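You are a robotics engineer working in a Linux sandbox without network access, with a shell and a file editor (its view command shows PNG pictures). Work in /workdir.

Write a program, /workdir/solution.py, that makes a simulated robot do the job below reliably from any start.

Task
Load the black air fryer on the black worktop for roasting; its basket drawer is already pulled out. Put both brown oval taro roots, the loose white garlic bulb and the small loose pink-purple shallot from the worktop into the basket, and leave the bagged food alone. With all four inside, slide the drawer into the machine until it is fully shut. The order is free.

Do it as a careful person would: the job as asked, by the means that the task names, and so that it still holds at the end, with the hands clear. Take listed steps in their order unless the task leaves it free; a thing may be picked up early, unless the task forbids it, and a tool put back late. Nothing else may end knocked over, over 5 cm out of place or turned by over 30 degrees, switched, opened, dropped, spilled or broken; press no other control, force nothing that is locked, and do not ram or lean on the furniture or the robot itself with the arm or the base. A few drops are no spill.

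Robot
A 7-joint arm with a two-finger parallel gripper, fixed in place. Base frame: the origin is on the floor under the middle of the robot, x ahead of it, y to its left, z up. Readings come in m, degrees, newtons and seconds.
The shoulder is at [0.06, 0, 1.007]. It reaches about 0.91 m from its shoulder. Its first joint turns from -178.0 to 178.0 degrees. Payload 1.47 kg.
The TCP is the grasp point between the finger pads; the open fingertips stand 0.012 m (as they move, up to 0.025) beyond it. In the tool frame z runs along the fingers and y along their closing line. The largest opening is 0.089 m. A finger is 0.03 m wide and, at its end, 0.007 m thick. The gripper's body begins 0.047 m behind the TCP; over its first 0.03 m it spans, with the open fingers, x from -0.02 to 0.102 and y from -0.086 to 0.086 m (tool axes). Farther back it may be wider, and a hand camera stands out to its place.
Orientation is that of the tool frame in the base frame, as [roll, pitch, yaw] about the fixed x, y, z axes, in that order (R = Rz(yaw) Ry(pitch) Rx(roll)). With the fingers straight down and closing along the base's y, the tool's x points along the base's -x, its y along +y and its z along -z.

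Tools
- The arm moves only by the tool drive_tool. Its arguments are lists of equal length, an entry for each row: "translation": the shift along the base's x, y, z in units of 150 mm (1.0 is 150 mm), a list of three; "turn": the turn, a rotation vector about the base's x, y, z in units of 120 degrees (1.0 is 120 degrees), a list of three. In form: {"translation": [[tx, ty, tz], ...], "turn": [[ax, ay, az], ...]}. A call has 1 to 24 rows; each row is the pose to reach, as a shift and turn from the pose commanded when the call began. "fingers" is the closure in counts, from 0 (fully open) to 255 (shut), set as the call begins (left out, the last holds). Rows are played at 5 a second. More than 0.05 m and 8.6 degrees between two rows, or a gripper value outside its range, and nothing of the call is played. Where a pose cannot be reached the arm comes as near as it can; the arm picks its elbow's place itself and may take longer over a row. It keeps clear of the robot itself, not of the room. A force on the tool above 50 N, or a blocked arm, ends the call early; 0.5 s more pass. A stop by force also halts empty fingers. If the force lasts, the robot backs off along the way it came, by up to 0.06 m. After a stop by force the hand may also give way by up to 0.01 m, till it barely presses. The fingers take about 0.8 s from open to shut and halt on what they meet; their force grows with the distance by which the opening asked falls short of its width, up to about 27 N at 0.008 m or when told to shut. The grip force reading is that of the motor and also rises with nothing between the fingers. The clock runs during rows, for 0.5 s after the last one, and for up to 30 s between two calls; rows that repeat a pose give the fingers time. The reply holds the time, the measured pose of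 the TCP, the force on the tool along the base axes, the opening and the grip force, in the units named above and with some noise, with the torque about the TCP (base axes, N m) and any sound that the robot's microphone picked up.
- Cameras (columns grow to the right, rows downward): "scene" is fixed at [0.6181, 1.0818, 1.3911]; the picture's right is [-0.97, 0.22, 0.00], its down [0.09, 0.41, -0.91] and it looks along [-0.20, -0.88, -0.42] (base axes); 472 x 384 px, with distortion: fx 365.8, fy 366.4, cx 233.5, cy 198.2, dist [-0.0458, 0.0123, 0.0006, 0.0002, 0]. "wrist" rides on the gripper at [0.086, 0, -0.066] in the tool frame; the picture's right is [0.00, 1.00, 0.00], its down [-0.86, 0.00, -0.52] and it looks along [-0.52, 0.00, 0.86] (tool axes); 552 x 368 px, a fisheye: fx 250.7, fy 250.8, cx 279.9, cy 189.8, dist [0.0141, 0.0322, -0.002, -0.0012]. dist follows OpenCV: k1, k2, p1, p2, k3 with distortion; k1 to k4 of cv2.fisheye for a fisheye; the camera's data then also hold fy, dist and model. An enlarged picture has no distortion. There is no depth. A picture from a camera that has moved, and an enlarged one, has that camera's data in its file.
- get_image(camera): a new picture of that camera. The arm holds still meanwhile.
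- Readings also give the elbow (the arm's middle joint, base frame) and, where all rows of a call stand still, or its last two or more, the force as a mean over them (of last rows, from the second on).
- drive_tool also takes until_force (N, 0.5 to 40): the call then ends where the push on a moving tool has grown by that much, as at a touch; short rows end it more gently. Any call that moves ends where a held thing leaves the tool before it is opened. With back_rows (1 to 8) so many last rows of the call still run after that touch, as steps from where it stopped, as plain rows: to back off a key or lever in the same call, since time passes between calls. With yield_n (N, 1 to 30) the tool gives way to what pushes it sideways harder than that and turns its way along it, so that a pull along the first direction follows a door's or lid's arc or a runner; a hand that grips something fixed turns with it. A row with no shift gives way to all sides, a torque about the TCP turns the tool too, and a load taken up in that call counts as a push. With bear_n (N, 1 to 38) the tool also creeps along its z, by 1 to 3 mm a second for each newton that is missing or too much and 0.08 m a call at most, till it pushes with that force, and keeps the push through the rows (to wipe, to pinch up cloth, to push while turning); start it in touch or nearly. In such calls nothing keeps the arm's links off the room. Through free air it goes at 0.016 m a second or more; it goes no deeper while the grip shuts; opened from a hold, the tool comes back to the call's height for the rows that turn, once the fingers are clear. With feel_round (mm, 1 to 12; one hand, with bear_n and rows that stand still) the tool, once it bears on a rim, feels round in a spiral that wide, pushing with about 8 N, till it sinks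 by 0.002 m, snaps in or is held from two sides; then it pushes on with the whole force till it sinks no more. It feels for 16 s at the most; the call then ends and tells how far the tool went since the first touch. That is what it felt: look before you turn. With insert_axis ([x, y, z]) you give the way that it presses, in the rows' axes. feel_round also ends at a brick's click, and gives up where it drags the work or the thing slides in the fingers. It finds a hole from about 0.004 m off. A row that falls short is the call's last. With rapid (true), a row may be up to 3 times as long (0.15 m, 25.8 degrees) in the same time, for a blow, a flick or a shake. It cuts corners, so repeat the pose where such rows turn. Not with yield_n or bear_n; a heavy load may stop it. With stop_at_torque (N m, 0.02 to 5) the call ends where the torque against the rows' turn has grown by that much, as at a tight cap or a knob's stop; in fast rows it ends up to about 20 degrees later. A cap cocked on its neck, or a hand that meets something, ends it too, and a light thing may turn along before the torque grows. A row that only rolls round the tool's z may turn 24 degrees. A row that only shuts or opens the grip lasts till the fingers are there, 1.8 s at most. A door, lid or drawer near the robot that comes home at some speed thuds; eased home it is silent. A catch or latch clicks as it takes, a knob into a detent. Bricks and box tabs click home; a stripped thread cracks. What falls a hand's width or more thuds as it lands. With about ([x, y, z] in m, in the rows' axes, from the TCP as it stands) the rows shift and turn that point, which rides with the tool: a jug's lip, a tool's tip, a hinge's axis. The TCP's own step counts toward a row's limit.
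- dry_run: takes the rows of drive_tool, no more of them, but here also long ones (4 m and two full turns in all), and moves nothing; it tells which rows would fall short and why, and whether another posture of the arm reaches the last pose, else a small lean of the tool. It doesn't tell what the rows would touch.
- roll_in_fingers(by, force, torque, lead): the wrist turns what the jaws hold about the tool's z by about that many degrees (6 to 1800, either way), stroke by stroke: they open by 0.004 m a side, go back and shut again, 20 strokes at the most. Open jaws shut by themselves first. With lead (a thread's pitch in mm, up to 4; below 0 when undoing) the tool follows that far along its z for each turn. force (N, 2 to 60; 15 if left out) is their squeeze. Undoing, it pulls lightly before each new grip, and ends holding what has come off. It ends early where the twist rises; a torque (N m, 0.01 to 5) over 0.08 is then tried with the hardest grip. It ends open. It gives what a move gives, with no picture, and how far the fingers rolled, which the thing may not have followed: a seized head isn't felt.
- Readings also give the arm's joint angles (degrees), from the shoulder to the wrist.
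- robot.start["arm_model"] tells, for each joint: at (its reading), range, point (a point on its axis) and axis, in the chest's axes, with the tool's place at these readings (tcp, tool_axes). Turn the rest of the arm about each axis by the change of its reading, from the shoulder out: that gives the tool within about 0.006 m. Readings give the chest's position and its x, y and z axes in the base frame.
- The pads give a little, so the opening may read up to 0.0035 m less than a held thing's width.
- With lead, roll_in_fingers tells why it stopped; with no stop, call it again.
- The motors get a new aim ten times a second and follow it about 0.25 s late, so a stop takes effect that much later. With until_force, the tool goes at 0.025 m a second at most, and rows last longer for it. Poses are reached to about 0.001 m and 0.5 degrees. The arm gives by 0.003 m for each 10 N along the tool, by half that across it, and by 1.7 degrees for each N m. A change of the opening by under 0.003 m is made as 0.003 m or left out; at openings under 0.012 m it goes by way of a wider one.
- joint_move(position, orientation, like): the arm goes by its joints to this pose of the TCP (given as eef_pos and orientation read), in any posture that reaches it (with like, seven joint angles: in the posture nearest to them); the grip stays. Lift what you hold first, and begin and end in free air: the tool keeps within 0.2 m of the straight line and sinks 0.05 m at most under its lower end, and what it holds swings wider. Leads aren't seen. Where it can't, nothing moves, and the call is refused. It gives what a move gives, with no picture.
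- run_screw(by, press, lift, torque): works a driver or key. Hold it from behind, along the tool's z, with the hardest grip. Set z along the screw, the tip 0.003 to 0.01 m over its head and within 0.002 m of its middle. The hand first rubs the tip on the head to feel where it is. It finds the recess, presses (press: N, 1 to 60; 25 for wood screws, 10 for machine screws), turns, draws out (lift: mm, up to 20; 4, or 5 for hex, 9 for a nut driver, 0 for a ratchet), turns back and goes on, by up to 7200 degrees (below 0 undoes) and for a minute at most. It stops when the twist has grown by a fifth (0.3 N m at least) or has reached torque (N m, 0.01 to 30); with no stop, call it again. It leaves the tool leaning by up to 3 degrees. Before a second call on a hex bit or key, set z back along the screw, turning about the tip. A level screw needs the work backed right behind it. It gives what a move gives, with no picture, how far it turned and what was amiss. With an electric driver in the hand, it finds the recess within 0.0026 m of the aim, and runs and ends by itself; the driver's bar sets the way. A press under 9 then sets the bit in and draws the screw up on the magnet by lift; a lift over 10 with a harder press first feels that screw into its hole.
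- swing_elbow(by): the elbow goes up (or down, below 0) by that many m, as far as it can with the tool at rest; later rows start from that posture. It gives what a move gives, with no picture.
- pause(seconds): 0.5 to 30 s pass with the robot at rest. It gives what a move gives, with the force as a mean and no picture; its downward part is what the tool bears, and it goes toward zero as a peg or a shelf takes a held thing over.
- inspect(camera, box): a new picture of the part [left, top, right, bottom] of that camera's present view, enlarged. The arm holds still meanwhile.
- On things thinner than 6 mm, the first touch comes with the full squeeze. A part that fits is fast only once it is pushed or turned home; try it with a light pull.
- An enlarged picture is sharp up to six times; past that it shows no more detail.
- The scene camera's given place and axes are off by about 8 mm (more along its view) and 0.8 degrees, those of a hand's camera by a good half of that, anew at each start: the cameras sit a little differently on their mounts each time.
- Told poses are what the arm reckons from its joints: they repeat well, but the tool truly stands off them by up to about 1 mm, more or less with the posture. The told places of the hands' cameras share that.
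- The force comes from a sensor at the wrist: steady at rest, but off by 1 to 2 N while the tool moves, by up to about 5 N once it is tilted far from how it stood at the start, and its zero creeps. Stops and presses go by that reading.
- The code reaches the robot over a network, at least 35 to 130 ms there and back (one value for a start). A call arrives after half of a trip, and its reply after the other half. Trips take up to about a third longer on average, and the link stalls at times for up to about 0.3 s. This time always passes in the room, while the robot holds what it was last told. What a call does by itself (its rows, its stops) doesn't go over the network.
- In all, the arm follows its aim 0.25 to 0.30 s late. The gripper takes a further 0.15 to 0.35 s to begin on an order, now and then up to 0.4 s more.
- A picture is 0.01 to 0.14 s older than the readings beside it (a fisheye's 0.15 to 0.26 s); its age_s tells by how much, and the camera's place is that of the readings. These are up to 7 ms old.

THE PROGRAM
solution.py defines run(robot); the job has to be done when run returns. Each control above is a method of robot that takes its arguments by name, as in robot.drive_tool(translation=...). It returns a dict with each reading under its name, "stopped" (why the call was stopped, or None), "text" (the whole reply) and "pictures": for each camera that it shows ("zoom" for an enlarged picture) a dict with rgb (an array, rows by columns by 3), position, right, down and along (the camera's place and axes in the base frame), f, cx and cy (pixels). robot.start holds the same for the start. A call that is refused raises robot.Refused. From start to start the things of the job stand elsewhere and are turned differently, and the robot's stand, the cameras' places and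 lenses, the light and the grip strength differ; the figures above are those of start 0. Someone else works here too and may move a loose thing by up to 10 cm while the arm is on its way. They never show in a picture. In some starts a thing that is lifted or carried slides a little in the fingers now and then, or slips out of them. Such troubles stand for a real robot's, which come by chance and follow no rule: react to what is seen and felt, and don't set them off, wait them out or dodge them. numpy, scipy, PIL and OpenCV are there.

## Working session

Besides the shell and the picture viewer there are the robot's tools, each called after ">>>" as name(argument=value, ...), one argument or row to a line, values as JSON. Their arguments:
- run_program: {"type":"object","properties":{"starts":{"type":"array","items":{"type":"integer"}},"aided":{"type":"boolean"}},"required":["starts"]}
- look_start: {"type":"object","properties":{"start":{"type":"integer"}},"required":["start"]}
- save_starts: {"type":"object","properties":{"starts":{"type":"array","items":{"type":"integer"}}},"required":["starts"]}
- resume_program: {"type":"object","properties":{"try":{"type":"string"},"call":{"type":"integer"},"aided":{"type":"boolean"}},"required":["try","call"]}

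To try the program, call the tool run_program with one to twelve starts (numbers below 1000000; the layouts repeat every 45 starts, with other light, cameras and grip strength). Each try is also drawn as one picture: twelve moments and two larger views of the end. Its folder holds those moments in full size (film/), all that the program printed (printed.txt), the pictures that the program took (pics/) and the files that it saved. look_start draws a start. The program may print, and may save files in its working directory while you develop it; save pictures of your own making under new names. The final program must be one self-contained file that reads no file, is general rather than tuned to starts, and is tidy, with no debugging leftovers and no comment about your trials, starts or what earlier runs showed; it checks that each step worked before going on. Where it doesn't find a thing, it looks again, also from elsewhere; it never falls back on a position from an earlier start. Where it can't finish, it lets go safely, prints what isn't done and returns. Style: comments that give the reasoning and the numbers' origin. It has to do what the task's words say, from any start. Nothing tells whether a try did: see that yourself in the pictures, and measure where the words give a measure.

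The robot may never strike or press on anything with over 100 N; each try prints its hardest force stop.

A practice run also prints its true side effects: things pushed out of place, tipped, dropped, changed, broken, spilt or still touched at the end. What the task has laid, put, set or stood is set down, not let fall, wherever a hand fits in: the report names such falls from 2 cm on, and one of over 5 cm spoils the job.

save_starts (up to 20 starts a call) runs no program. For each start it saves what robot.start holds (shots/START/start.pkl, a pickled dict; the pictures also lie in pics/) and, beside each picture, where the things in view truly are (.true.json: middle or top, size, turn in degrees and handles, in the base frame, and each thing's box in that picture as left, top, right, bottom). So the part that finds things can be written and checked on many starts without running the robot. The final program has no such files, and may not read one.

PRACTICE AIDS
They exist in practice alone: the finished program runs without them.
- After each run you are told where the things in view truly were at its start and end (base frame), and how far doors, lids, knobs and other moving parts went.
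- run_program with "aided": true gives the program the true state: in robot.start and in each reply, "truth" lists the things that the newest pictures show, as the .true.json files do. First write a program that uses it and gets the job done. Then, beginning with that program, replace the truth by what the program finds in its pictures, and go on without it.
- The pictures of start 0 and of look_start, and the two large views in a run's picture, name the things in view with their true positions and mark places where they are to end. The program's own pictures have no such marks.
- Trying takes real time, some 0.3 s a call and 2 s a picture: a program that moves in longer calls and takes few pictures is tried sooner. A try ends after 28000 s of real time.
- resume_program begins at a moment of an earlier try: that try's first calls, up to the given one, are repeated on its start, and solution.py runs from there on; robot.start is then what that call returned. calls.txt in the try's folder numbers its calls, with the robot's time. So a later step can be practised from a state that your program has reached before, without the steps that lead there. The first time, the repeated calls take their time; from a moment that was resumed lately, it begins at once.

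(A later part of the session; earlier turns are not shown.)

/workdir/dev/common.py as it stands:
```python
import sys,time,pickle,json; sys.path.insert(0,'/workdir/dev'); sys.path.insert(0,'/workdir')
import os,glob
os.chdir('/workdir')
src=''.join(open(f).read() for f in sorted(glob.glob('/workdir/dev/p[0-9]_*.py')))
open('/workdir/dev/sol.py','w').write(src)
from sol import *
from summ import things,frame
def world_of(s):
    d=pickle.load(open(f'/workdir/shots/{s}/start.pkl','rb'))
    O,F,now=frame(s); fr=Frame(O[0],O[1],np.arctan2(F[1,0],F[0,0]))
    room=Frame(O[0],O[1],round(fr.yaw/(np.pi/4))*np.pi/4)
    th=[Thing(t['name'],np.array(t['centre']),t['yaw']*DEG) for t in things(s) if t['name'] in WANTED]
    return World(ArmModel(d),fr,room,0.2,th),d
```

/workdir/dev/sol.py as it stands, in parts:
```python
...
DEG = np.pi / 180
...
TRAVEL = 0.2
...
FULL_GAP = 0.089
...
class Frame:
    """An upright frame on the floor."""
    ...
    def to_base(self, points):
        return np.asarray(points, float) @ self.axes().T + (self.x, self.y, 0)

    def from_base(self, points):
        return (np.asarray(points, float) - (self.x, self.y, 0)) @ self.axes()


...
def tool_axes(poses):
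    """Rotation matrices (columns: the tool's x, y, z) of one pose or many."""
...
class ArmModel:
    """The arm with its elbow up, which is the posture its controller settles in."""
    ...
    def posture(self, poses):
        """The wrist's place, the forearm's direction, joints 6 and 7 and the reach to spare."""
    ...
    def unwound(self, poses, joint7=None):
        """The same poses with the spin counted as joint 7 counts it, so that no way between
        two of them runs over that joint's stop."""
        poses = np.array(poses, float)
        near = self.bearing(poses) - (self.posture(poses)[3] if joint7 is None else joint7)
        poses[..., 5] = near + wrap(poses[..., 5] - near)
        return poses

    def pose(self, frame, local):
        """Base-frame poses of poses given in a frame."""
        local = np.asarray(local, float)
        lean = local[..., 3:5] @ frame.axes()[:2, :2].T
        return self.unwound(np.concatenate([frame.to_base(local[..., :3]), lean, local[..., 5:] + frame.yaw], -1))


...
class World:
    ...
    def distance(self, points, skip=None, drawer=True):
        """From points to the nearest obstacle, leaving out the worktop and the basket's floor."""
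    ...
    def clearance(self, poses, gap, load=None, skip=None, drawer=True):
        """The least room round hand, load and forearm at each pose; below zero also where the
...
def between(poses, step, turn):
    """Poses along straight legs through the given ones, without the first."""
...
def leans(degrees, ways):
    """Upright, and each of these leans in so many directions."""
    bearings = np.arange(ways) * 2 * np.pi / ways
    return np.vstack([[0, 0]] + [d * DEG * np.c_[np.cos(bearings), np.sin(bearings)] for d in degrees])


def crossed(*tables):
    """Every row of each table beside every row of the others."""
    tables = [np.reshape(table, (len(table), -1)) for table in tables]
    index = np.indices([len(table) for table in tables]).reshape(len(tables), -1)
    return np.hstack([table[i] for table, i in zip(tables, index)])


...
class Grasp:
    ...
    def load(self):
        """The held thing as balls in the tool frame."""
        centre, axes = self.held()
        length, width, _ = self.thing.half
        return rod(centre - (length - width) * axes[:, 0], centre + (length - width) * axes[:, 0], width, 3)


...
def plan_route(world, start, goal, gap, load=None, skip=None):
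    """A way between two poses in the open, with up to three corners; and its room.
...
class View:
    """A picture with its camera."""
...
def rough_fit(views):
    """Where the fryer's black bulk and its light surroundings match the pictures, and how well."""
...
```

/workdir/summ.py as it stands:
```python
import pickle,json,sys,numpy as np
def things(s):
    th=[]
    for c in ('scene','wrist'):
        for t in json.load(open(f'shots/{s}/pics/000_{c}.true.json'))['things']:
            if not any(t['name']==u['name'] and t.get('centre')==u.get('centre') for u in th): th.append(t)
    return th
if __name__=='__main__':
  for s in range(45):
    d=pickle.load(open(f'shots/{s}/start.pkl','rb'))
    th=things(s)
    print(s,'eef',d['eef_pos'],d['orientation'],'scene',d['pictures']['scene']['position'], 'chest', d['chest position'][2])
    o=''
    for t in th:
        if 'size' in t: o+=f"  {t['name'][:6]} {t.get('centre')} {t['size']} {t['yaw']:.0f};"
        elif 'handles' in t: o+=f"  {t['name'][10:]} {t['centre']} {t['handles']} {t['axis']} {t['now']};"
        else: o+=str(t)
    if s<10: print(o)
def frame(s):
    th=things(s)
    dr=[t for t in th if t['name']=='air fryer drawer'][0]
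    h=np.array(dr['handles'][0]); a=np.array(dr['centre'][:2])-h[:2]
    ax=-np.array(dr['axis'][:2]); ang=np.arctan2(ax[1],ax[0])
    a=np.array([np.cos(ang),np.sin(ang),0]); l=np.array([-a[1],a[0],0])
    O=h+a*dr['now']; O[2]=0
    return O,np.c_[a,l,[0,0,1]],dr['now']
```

View /workdir/v/a.png

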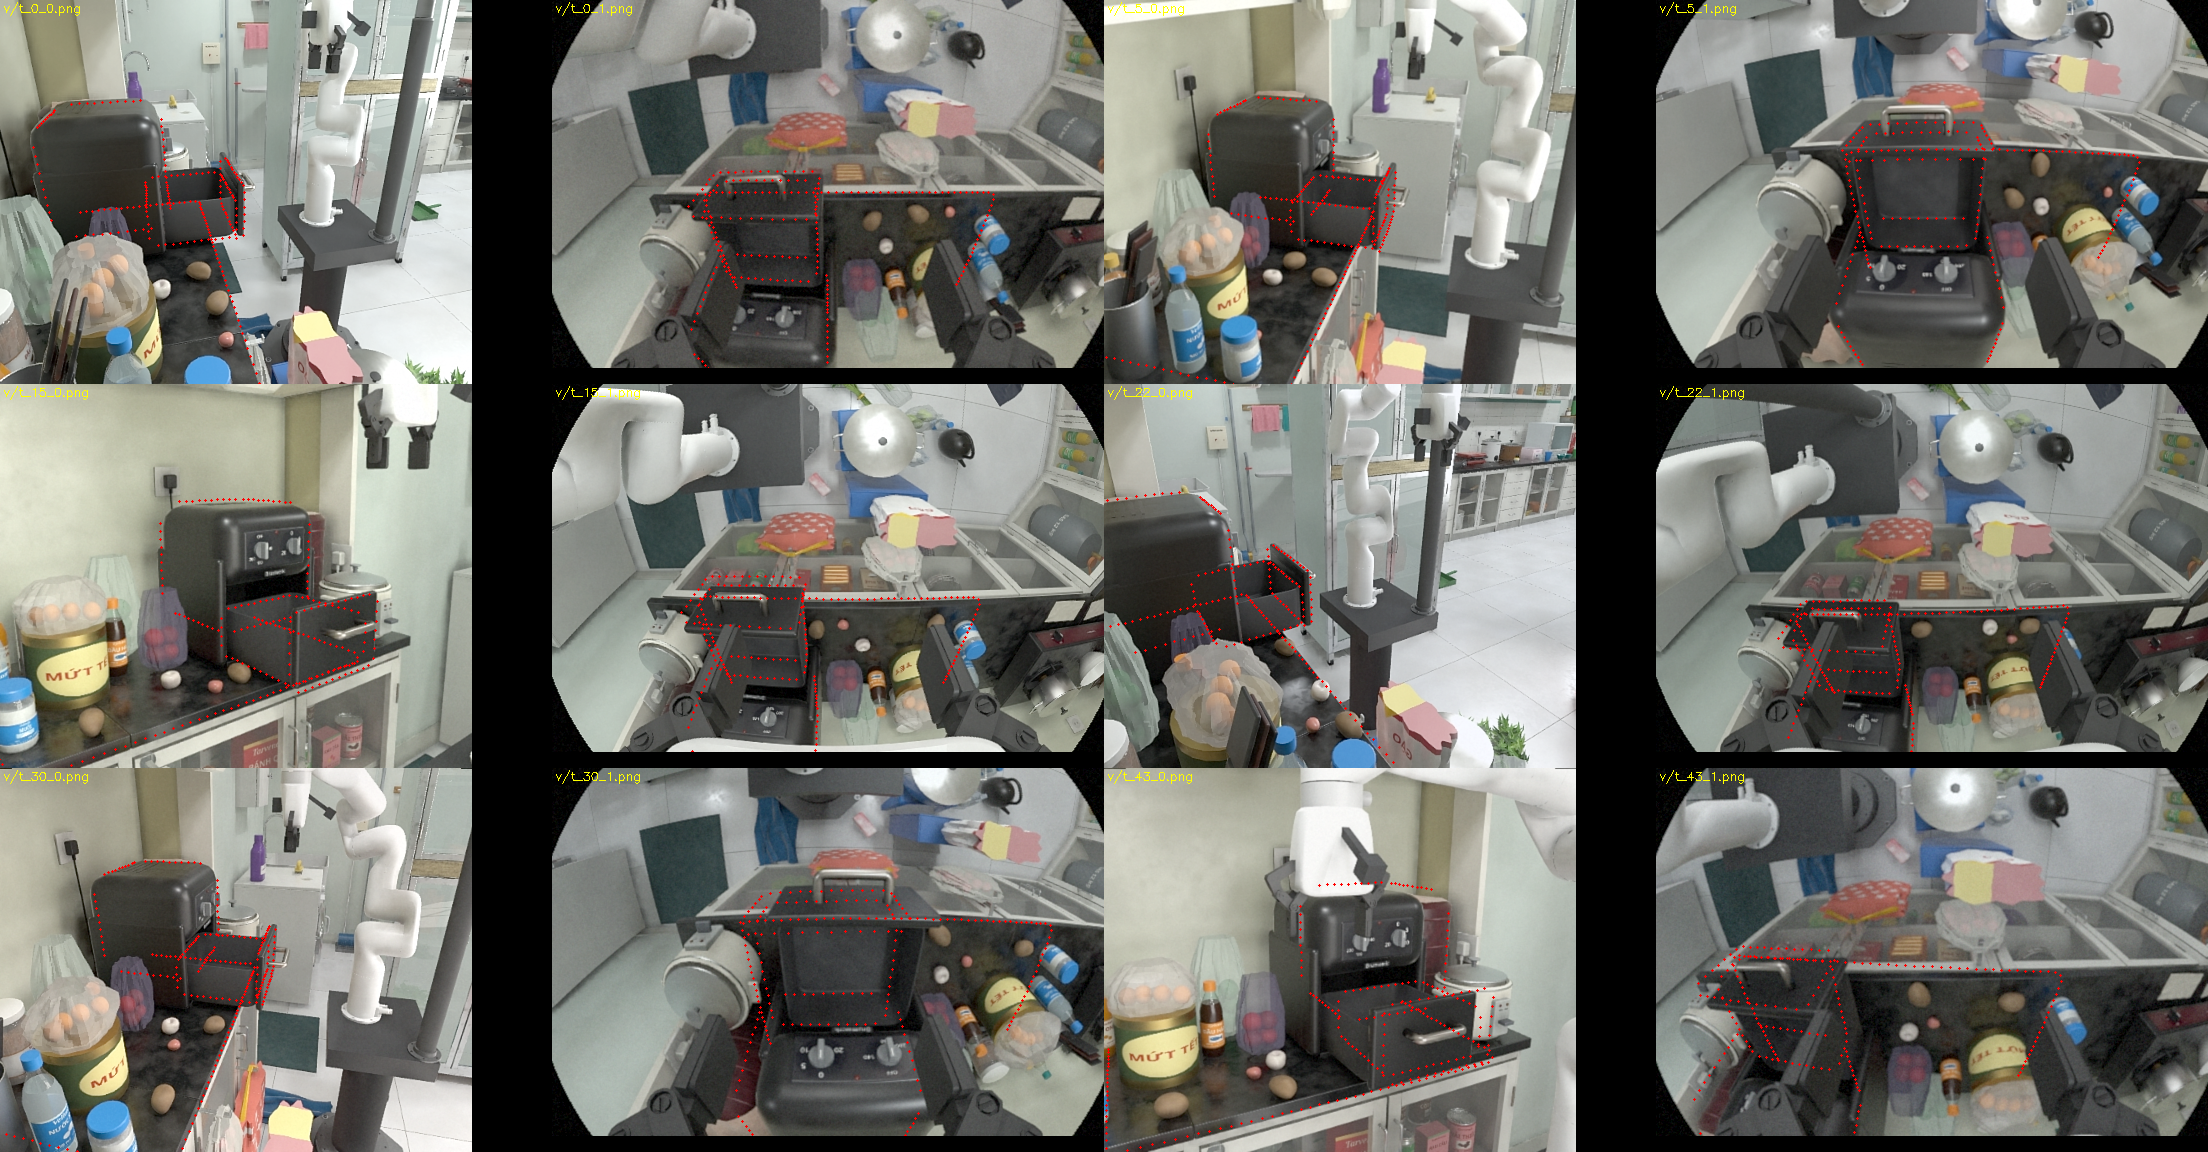

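```bash
cd /workdir && cat > dev/tviews.py <<'E'
from common import *
V={'front':[-.22,0,1.12,-25*DEG,0,150*DEG],'front2':[-.22,0,1.12,-20*DEG,0,165*DEG],'front3':[-.24,0,1.10,-15*DEG,0,150*DEG],'front4':[-.22,0.03,1.12,-20*DEG,0,150*DEG],
 'basket':[-.10,0,1.11,0,0,150*DEG],'basket2':[-.08,0,1.09,0,0,130*DEG],'top':[-.06,.30,1.09,0,0,150*DEG],'top2':[0,.33,1.06,0,0,90*DEG],'top3':[-.03,.42,1.07,-.1,-.2,120*DEG],'side':[-.12,.20,1.08,0,.3,80*DEG]}
R={k:[] for k in V}
for s in range(45):
    w,d=world_of(s)
    for k,v in V.items():
        p=w.arm.pose(w.fryer,v); po=w.arm.posture(p[None])
        R[k].append([w.clearance(p,FULL_GAP),po[2][0]/DEG,po[3][0]/DEG,po[4][0]])
np.set_printoptions(suppress=True,precision=3)
for k in V:
    r=np.array(R[k]); print(k,r.min(0),r.max(0),np.where(r[:,0]<.015)[0])
E
python dev/tviews.py; python - <<'E'
import pickle
d=pickle.load(open('/workdir/shots/0/start.pkl','rb'))
print(d['arm_model']['range'], d.keys()); print(d['pictures']['wrist'].keys())
E
```

```text
front [   0.022   63.623 -138.726    0.283] [  0.12   89.204 -73.627   0.332] []
front2 [   0.029   68.823 -155.538    0.267] [  0.119  89.952 -96.077   0.317] []
front3 [   0.03    72.793 -140.704    0.275] [  0.105  91.413 -81.082   0.324] []
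front4 [   0.049   68.816 -131.892    0.255] [  0.119  88.704 -80.114   0.312] []
basket [   0.044   85.752 -145.718    0.131] [   0.044   88.638 -121.245    0.222] []
basket2 [   0.043   82.478 -125.922    0.129] [   0.043   84.59  -102.873    0.227] []
top [  -0.031   85.471 -114.978   -0.019] [  0.067 106.855 -95.265   0.091] [ 1  2 26 27]
top2 [ -0.073  86.126 -55.82   -0.061] [  0.083 104.354 -38.21    0.053] [ 0  1  2  3  4  6  7  8  9 10 11 13 15 17 26 27 28 29 33 38 39 41 44]
top3 [ -0.064  70.533 -79.844  -0.052] [  0.078  91.025 -62.021   0.068] [ 1  2  4  9 11 13 17 26 27 28 29 33 38 39 41 44]
side [  0.087  93.233 -43.548   0.033] [  0.089 105.387 -21.399   0.142] []
[[-175.0, 175.0], [-116.0, 118.0], [-175.0, 175.0], [-3.0, 181.0], [-175.0, 175.0], [-95.0, 178.0], [-175.0, 175.0]] dict_keys(['stopped', 'text', 't', 'eef_pos', 'orientation', 'force', 'wrist_torque', 'finger_gap', 'finger_force', 'joint angles', 'elbow', 'chest position', 'chest axes', 'pictures', 'arm_model'])
dict_keys(['position', 'right', 'down', 'along', 'f', 'cx', 'cy', 'fy', 'dist', 'model', 'age_s', 'rgb'])
```

```bash
cd /workdir && cat >> dev/p2_plan.py <<'E'
CAMERA_PLACE = np.array([0.086, 0, -0.066])
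BEST_SIGHT = np.array([-0.34, 0, 0.94])     # above the picture's middle, clear of the fingers


def plan_view(world, target, spin, distance):
    """A pose from which the wrist camera sees a place, near the given spin if there is room."""
    table = crossed(leans((10, 20, 30, 40), 12), np.arange(-45, 46, 15) * DEG)
    axes = tool_axes(np.c_[np.zeros((len(table), 3)), table + (0, 0, spin)])
    eyes = target - distance * axes @ BEST_SIGHT
    poses = world.arm.unwound(np.c_[eyes - axes @ CAMERA_PLACE, table + (0, 0, spin)])
    sight = world.distance(np.linspace(eyes, target, 16)[:-4]).min(0)
    score = (np.minimum(world.clearance(poses, FULL_GAP), 0.04) + np.minimum(sight, 0.02)
             - 0.02 * np.hypot(table[:, 0], table[:, 1]) - 0.015 * np.abs(table[:, 2]))
    return poses[np.argmax(score)]


E
cat > dev/p6_hand.py <<'E'
# ---------------------------------------------------------------------------------------------
# Moving
# ---------------------------------------------------------------------------------------------
SHIFT_UNIT, TURN_UNIT = 0.15, 120 * DEG
MOST_ROWS = 20          # of 8 degrees each: a call's turn then stays under half a turn


class Hand:
    """Drives the arm along poses and keeps its latest readings."""

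    def __init__(self, robot):
        self.robot, self.arm = robot, ArmModel(robot.start)
        self.take_note(robot.start)

    def take_note(self, reading):
        self.reading, self.gap = reading, reading["finger_gap"]
        self.force = np.array(reading["force"])
        axes = Rotation.from_euler("xyz", reading["orientation"], degrees=True).as_matrix()
        lean = -axes[:2, 2] / np.sinc(np.arccos(np.clip(-axes[2, 2], -1, 1)) / np.pi)
        turn = axes.T @ tool_axes([0, 0, 0, *lean, 0])
        pose = np.r_[reading["eef_pos"], lean, np.arctan2(turn[1, 0], turn[0, 0])]
        self.pose = self.arm.unwound(pose, reading["joint angles"][6] * DEG)

    def play(self, rows, **options):
        """Play poses as rows. True if the hand got to the last one."""
        for part in np.array_split(rows, -(-len(rows) // MOST_ROWS)):
            turns = Rotation.from_matrix(tool_axes(part) @ tool_axes(self.pose).T).as_rotvec()
            self.take_note(self.robot.drive_tool(translation=((part[:, :3] - self.pose[:3]) / SHIFT_UNIT).tolist(),
                                                 turn=(turns / TURN_UNIT).tolist(), **options))
            miss = part[-1] - self.pose
            if self.reading["stopped"] or np.linalg.norm(miss[:3]) > 0.004 or np.linalg.norm(miss[3:]) > 3 * DEG:
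                return False
        return True

    def move(self, corners, step=0.025, **options):
        """Go along straight legs. Each corner is repeated, because the arm follows 0.3 s late
        and would otherwise cut it."""
        ends = [self.pose, *corners]
        legs = [np.vstack([between([a, b], step, 7.5 * DEG), b]) for a, b in zip(ends[:-1], ends[1:])]
        return self.play(np.vstack(legs), **options)

    def grip(self, gap):
        self.play(self.pose[None], fingers=int(round(255 * np.clip(1 - gap / FULL_GAP, 0, 1))))


E
cat > dev/survey.py <<'E'
import pickle
def run(robot):
    hand=Hand(robot); log=[]
    dr=[t for t in robot.start['truth'] if t['name']=='air fryer drawer'][0]
    h=np.array(dr['handles'][0]); ax=-np.array(dr['axis']); yaw=np.arctan2(ax[1],ax[0]); O=h+ax*dr['now']
    fr=Frame(O[0],O[1],yaw)
    fit,_=rough_fit([View(p) for p in robot.start['pictures'].values()])
    rough=Frame(*fit[:3])
    log.append(('start',robot.start['pictures'],robot.start['truth']))
    def look(tag,w,pose):
        route,room=plan_route(w,hand.pose,pose,FULL_GAP)
        ok=hand.move(route); r=robot.get_image(camera='wrist')
        print(tag,ok,round(room,3),len(route),np.round((hand.pose-pose)*1000,1),hand.reading['joint angles'],hand.reading['t'])
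        log.append((tag,r['pictures'],r.get('truth')))
    w=World(hand.arm,rough,rough,TRAVEL)
    look('rough',w,hand.arm.pose(rough,[-.22,0.02,1.12,-20*DEG,0,150*DEG]))
    w=World(hand.arm,fr,fr,dr['now'])
    look('front',w,hand.arm.pose(fr,[-.22,0,1.10,-20*DEG,0,160*DEG]))
    look('basket',w,hand.arm.pose(fr,[-.10,0,1.11,0,0,150*DEG]))
    look('side',w,hand.arm.pose(fr,[-.12,.18,1.08,0,.3,80*DEG]))
    look('top',w,plan_view(w,fr.to_base([.04,.33,.84]),fr.yaw+160*DEG,.34))
    look('top2',w,plan_view(w,fr.to_base([.04,.30,.84]),fr.yaw+80*DEG,.30))
    pickle.dump(log,open('log.pkl','wb'))
E
python dev/common.py && cat dev/sol.py dev/survey.py > solution.py && python - <<'E'
import sys; sys.path.insert(0,'/workdir/dev')
from common import *
np.set_printoptions(suppress=True,precision=2)
for s in (0,1,2,9,16,23,26,36,41):
    w,d=world_of(s); w.things=[]
    class R: start=d
    h=Hand(R); print(s,h.pose,np.abs(tool_axes(h.pose)-Rotation.from_euler('xyz',d['orientation'],degrees=True).as_matrix()).max())
    for t,sp,di in (([.04,.33,.84],160,.34),([.04,.30,.84],80,.30)):
        p=plan_view(w,w.fryer.to_base(t),w.fryer.yaw+sp*DEG,di); print('   ',w.fryer.from_base(p[:3]),p[3:5]@w.fryer.axes()[:2,:2]/DEG,(p[5]-w.fryer.yaw)/DEG,w.clearance(p,FULL_GAP))
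E
```

```text
0 [ 0.21  0.24  1.3   0.   -0.    3.14] 2.4492935982947064e-16
    [-0.03  0.34  1.08] [-10.   0.] 160.0 0.09137475728988648
    [0.01 0.33 1.05] [-8.66  5.  ] 80.00000000000001 0.08342039507627487
1 [0.31 0.24 1.24 0.   0.   3.14] 0.0
    [-0.03  0.33  1.09] [-9.66 -2.59] 160.0 0.08097920060157776
    [0.01 0.31 1.05] [-9.66 -2.59] 80.00000000000001 0.09766321122646332
2 [-0.01  0.37  1.22 -0.    0.    3.14] 2.45029690981724e-16
    [-0.07  0.32  1.07] [-19.32  -5.18] 160.0 0.1325999265909195
    [-0.03  0.3   1.05] [-19.32  -5.18] 80.00000000000001 0.11953672897815704
9 [ 0.24  0.21  1.31 -0.    0.    3.14] 1.0687062122457303e-19
    [-0.03  0.32  1.09] [-8.66 -5.  ] 160.0 0.07154592037200927
    [0.01 0.32 1.05] [-10.   0.] 80.0 0.10153455954790115
16 [ 0.43  0.23  1.2   0.   -0.    3.14] 2.449293598294706e-16
    [-0.03  0.35  1.08] [-9.66  2.59] 160.0 0.09312516689300537
    [0.01 0.33 1.05] [-9.66  2.59] 80.0 0.09338866096735
23 [ 0.28 -0.15  1.31  0.   -0.   -3.14] 2.1374140522253267e-19
    [-0.03  0.36  1.08] [-8.66  5.  ] 159.99999999999997 0.10484557092189789
    [0.01 0.33 1.05] [-8.66  5.  ] 80.00000000000001 0.08342039507627487
26 [ 0.15  0.33  1.22  0.   -0.    3.14] 2.4492935982947064e-16
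    [-0.03  0.33  1.09] [-9.66 -2.59] 160.0 0.08567007124423981
    [0.01 0.31 1.05] [-9.66 -2.59] 80.00000000000001 0.09839313387870788
36 [ 0.33  0.21  1.25 -0.   -0.    3.14] 0.0
    [-0.03  0.36  1.08] [-8.81  4.74] 160.0 0.08409813284873963
    [0.04 0.32 1.06] [0. 0.] 80.0 0.06086107265949249
41 [ 0.18 -0.27  1.3  -0.   -0.   -3.14] 2.4492935982947064e-16
    [-0.03  0.33  1.09] [-9.66 -2.59] 160.0 0.0866777217388153
    [0.01 0.33 1.05] [-9.66  2.59] 80.0 0.09338866096735
```

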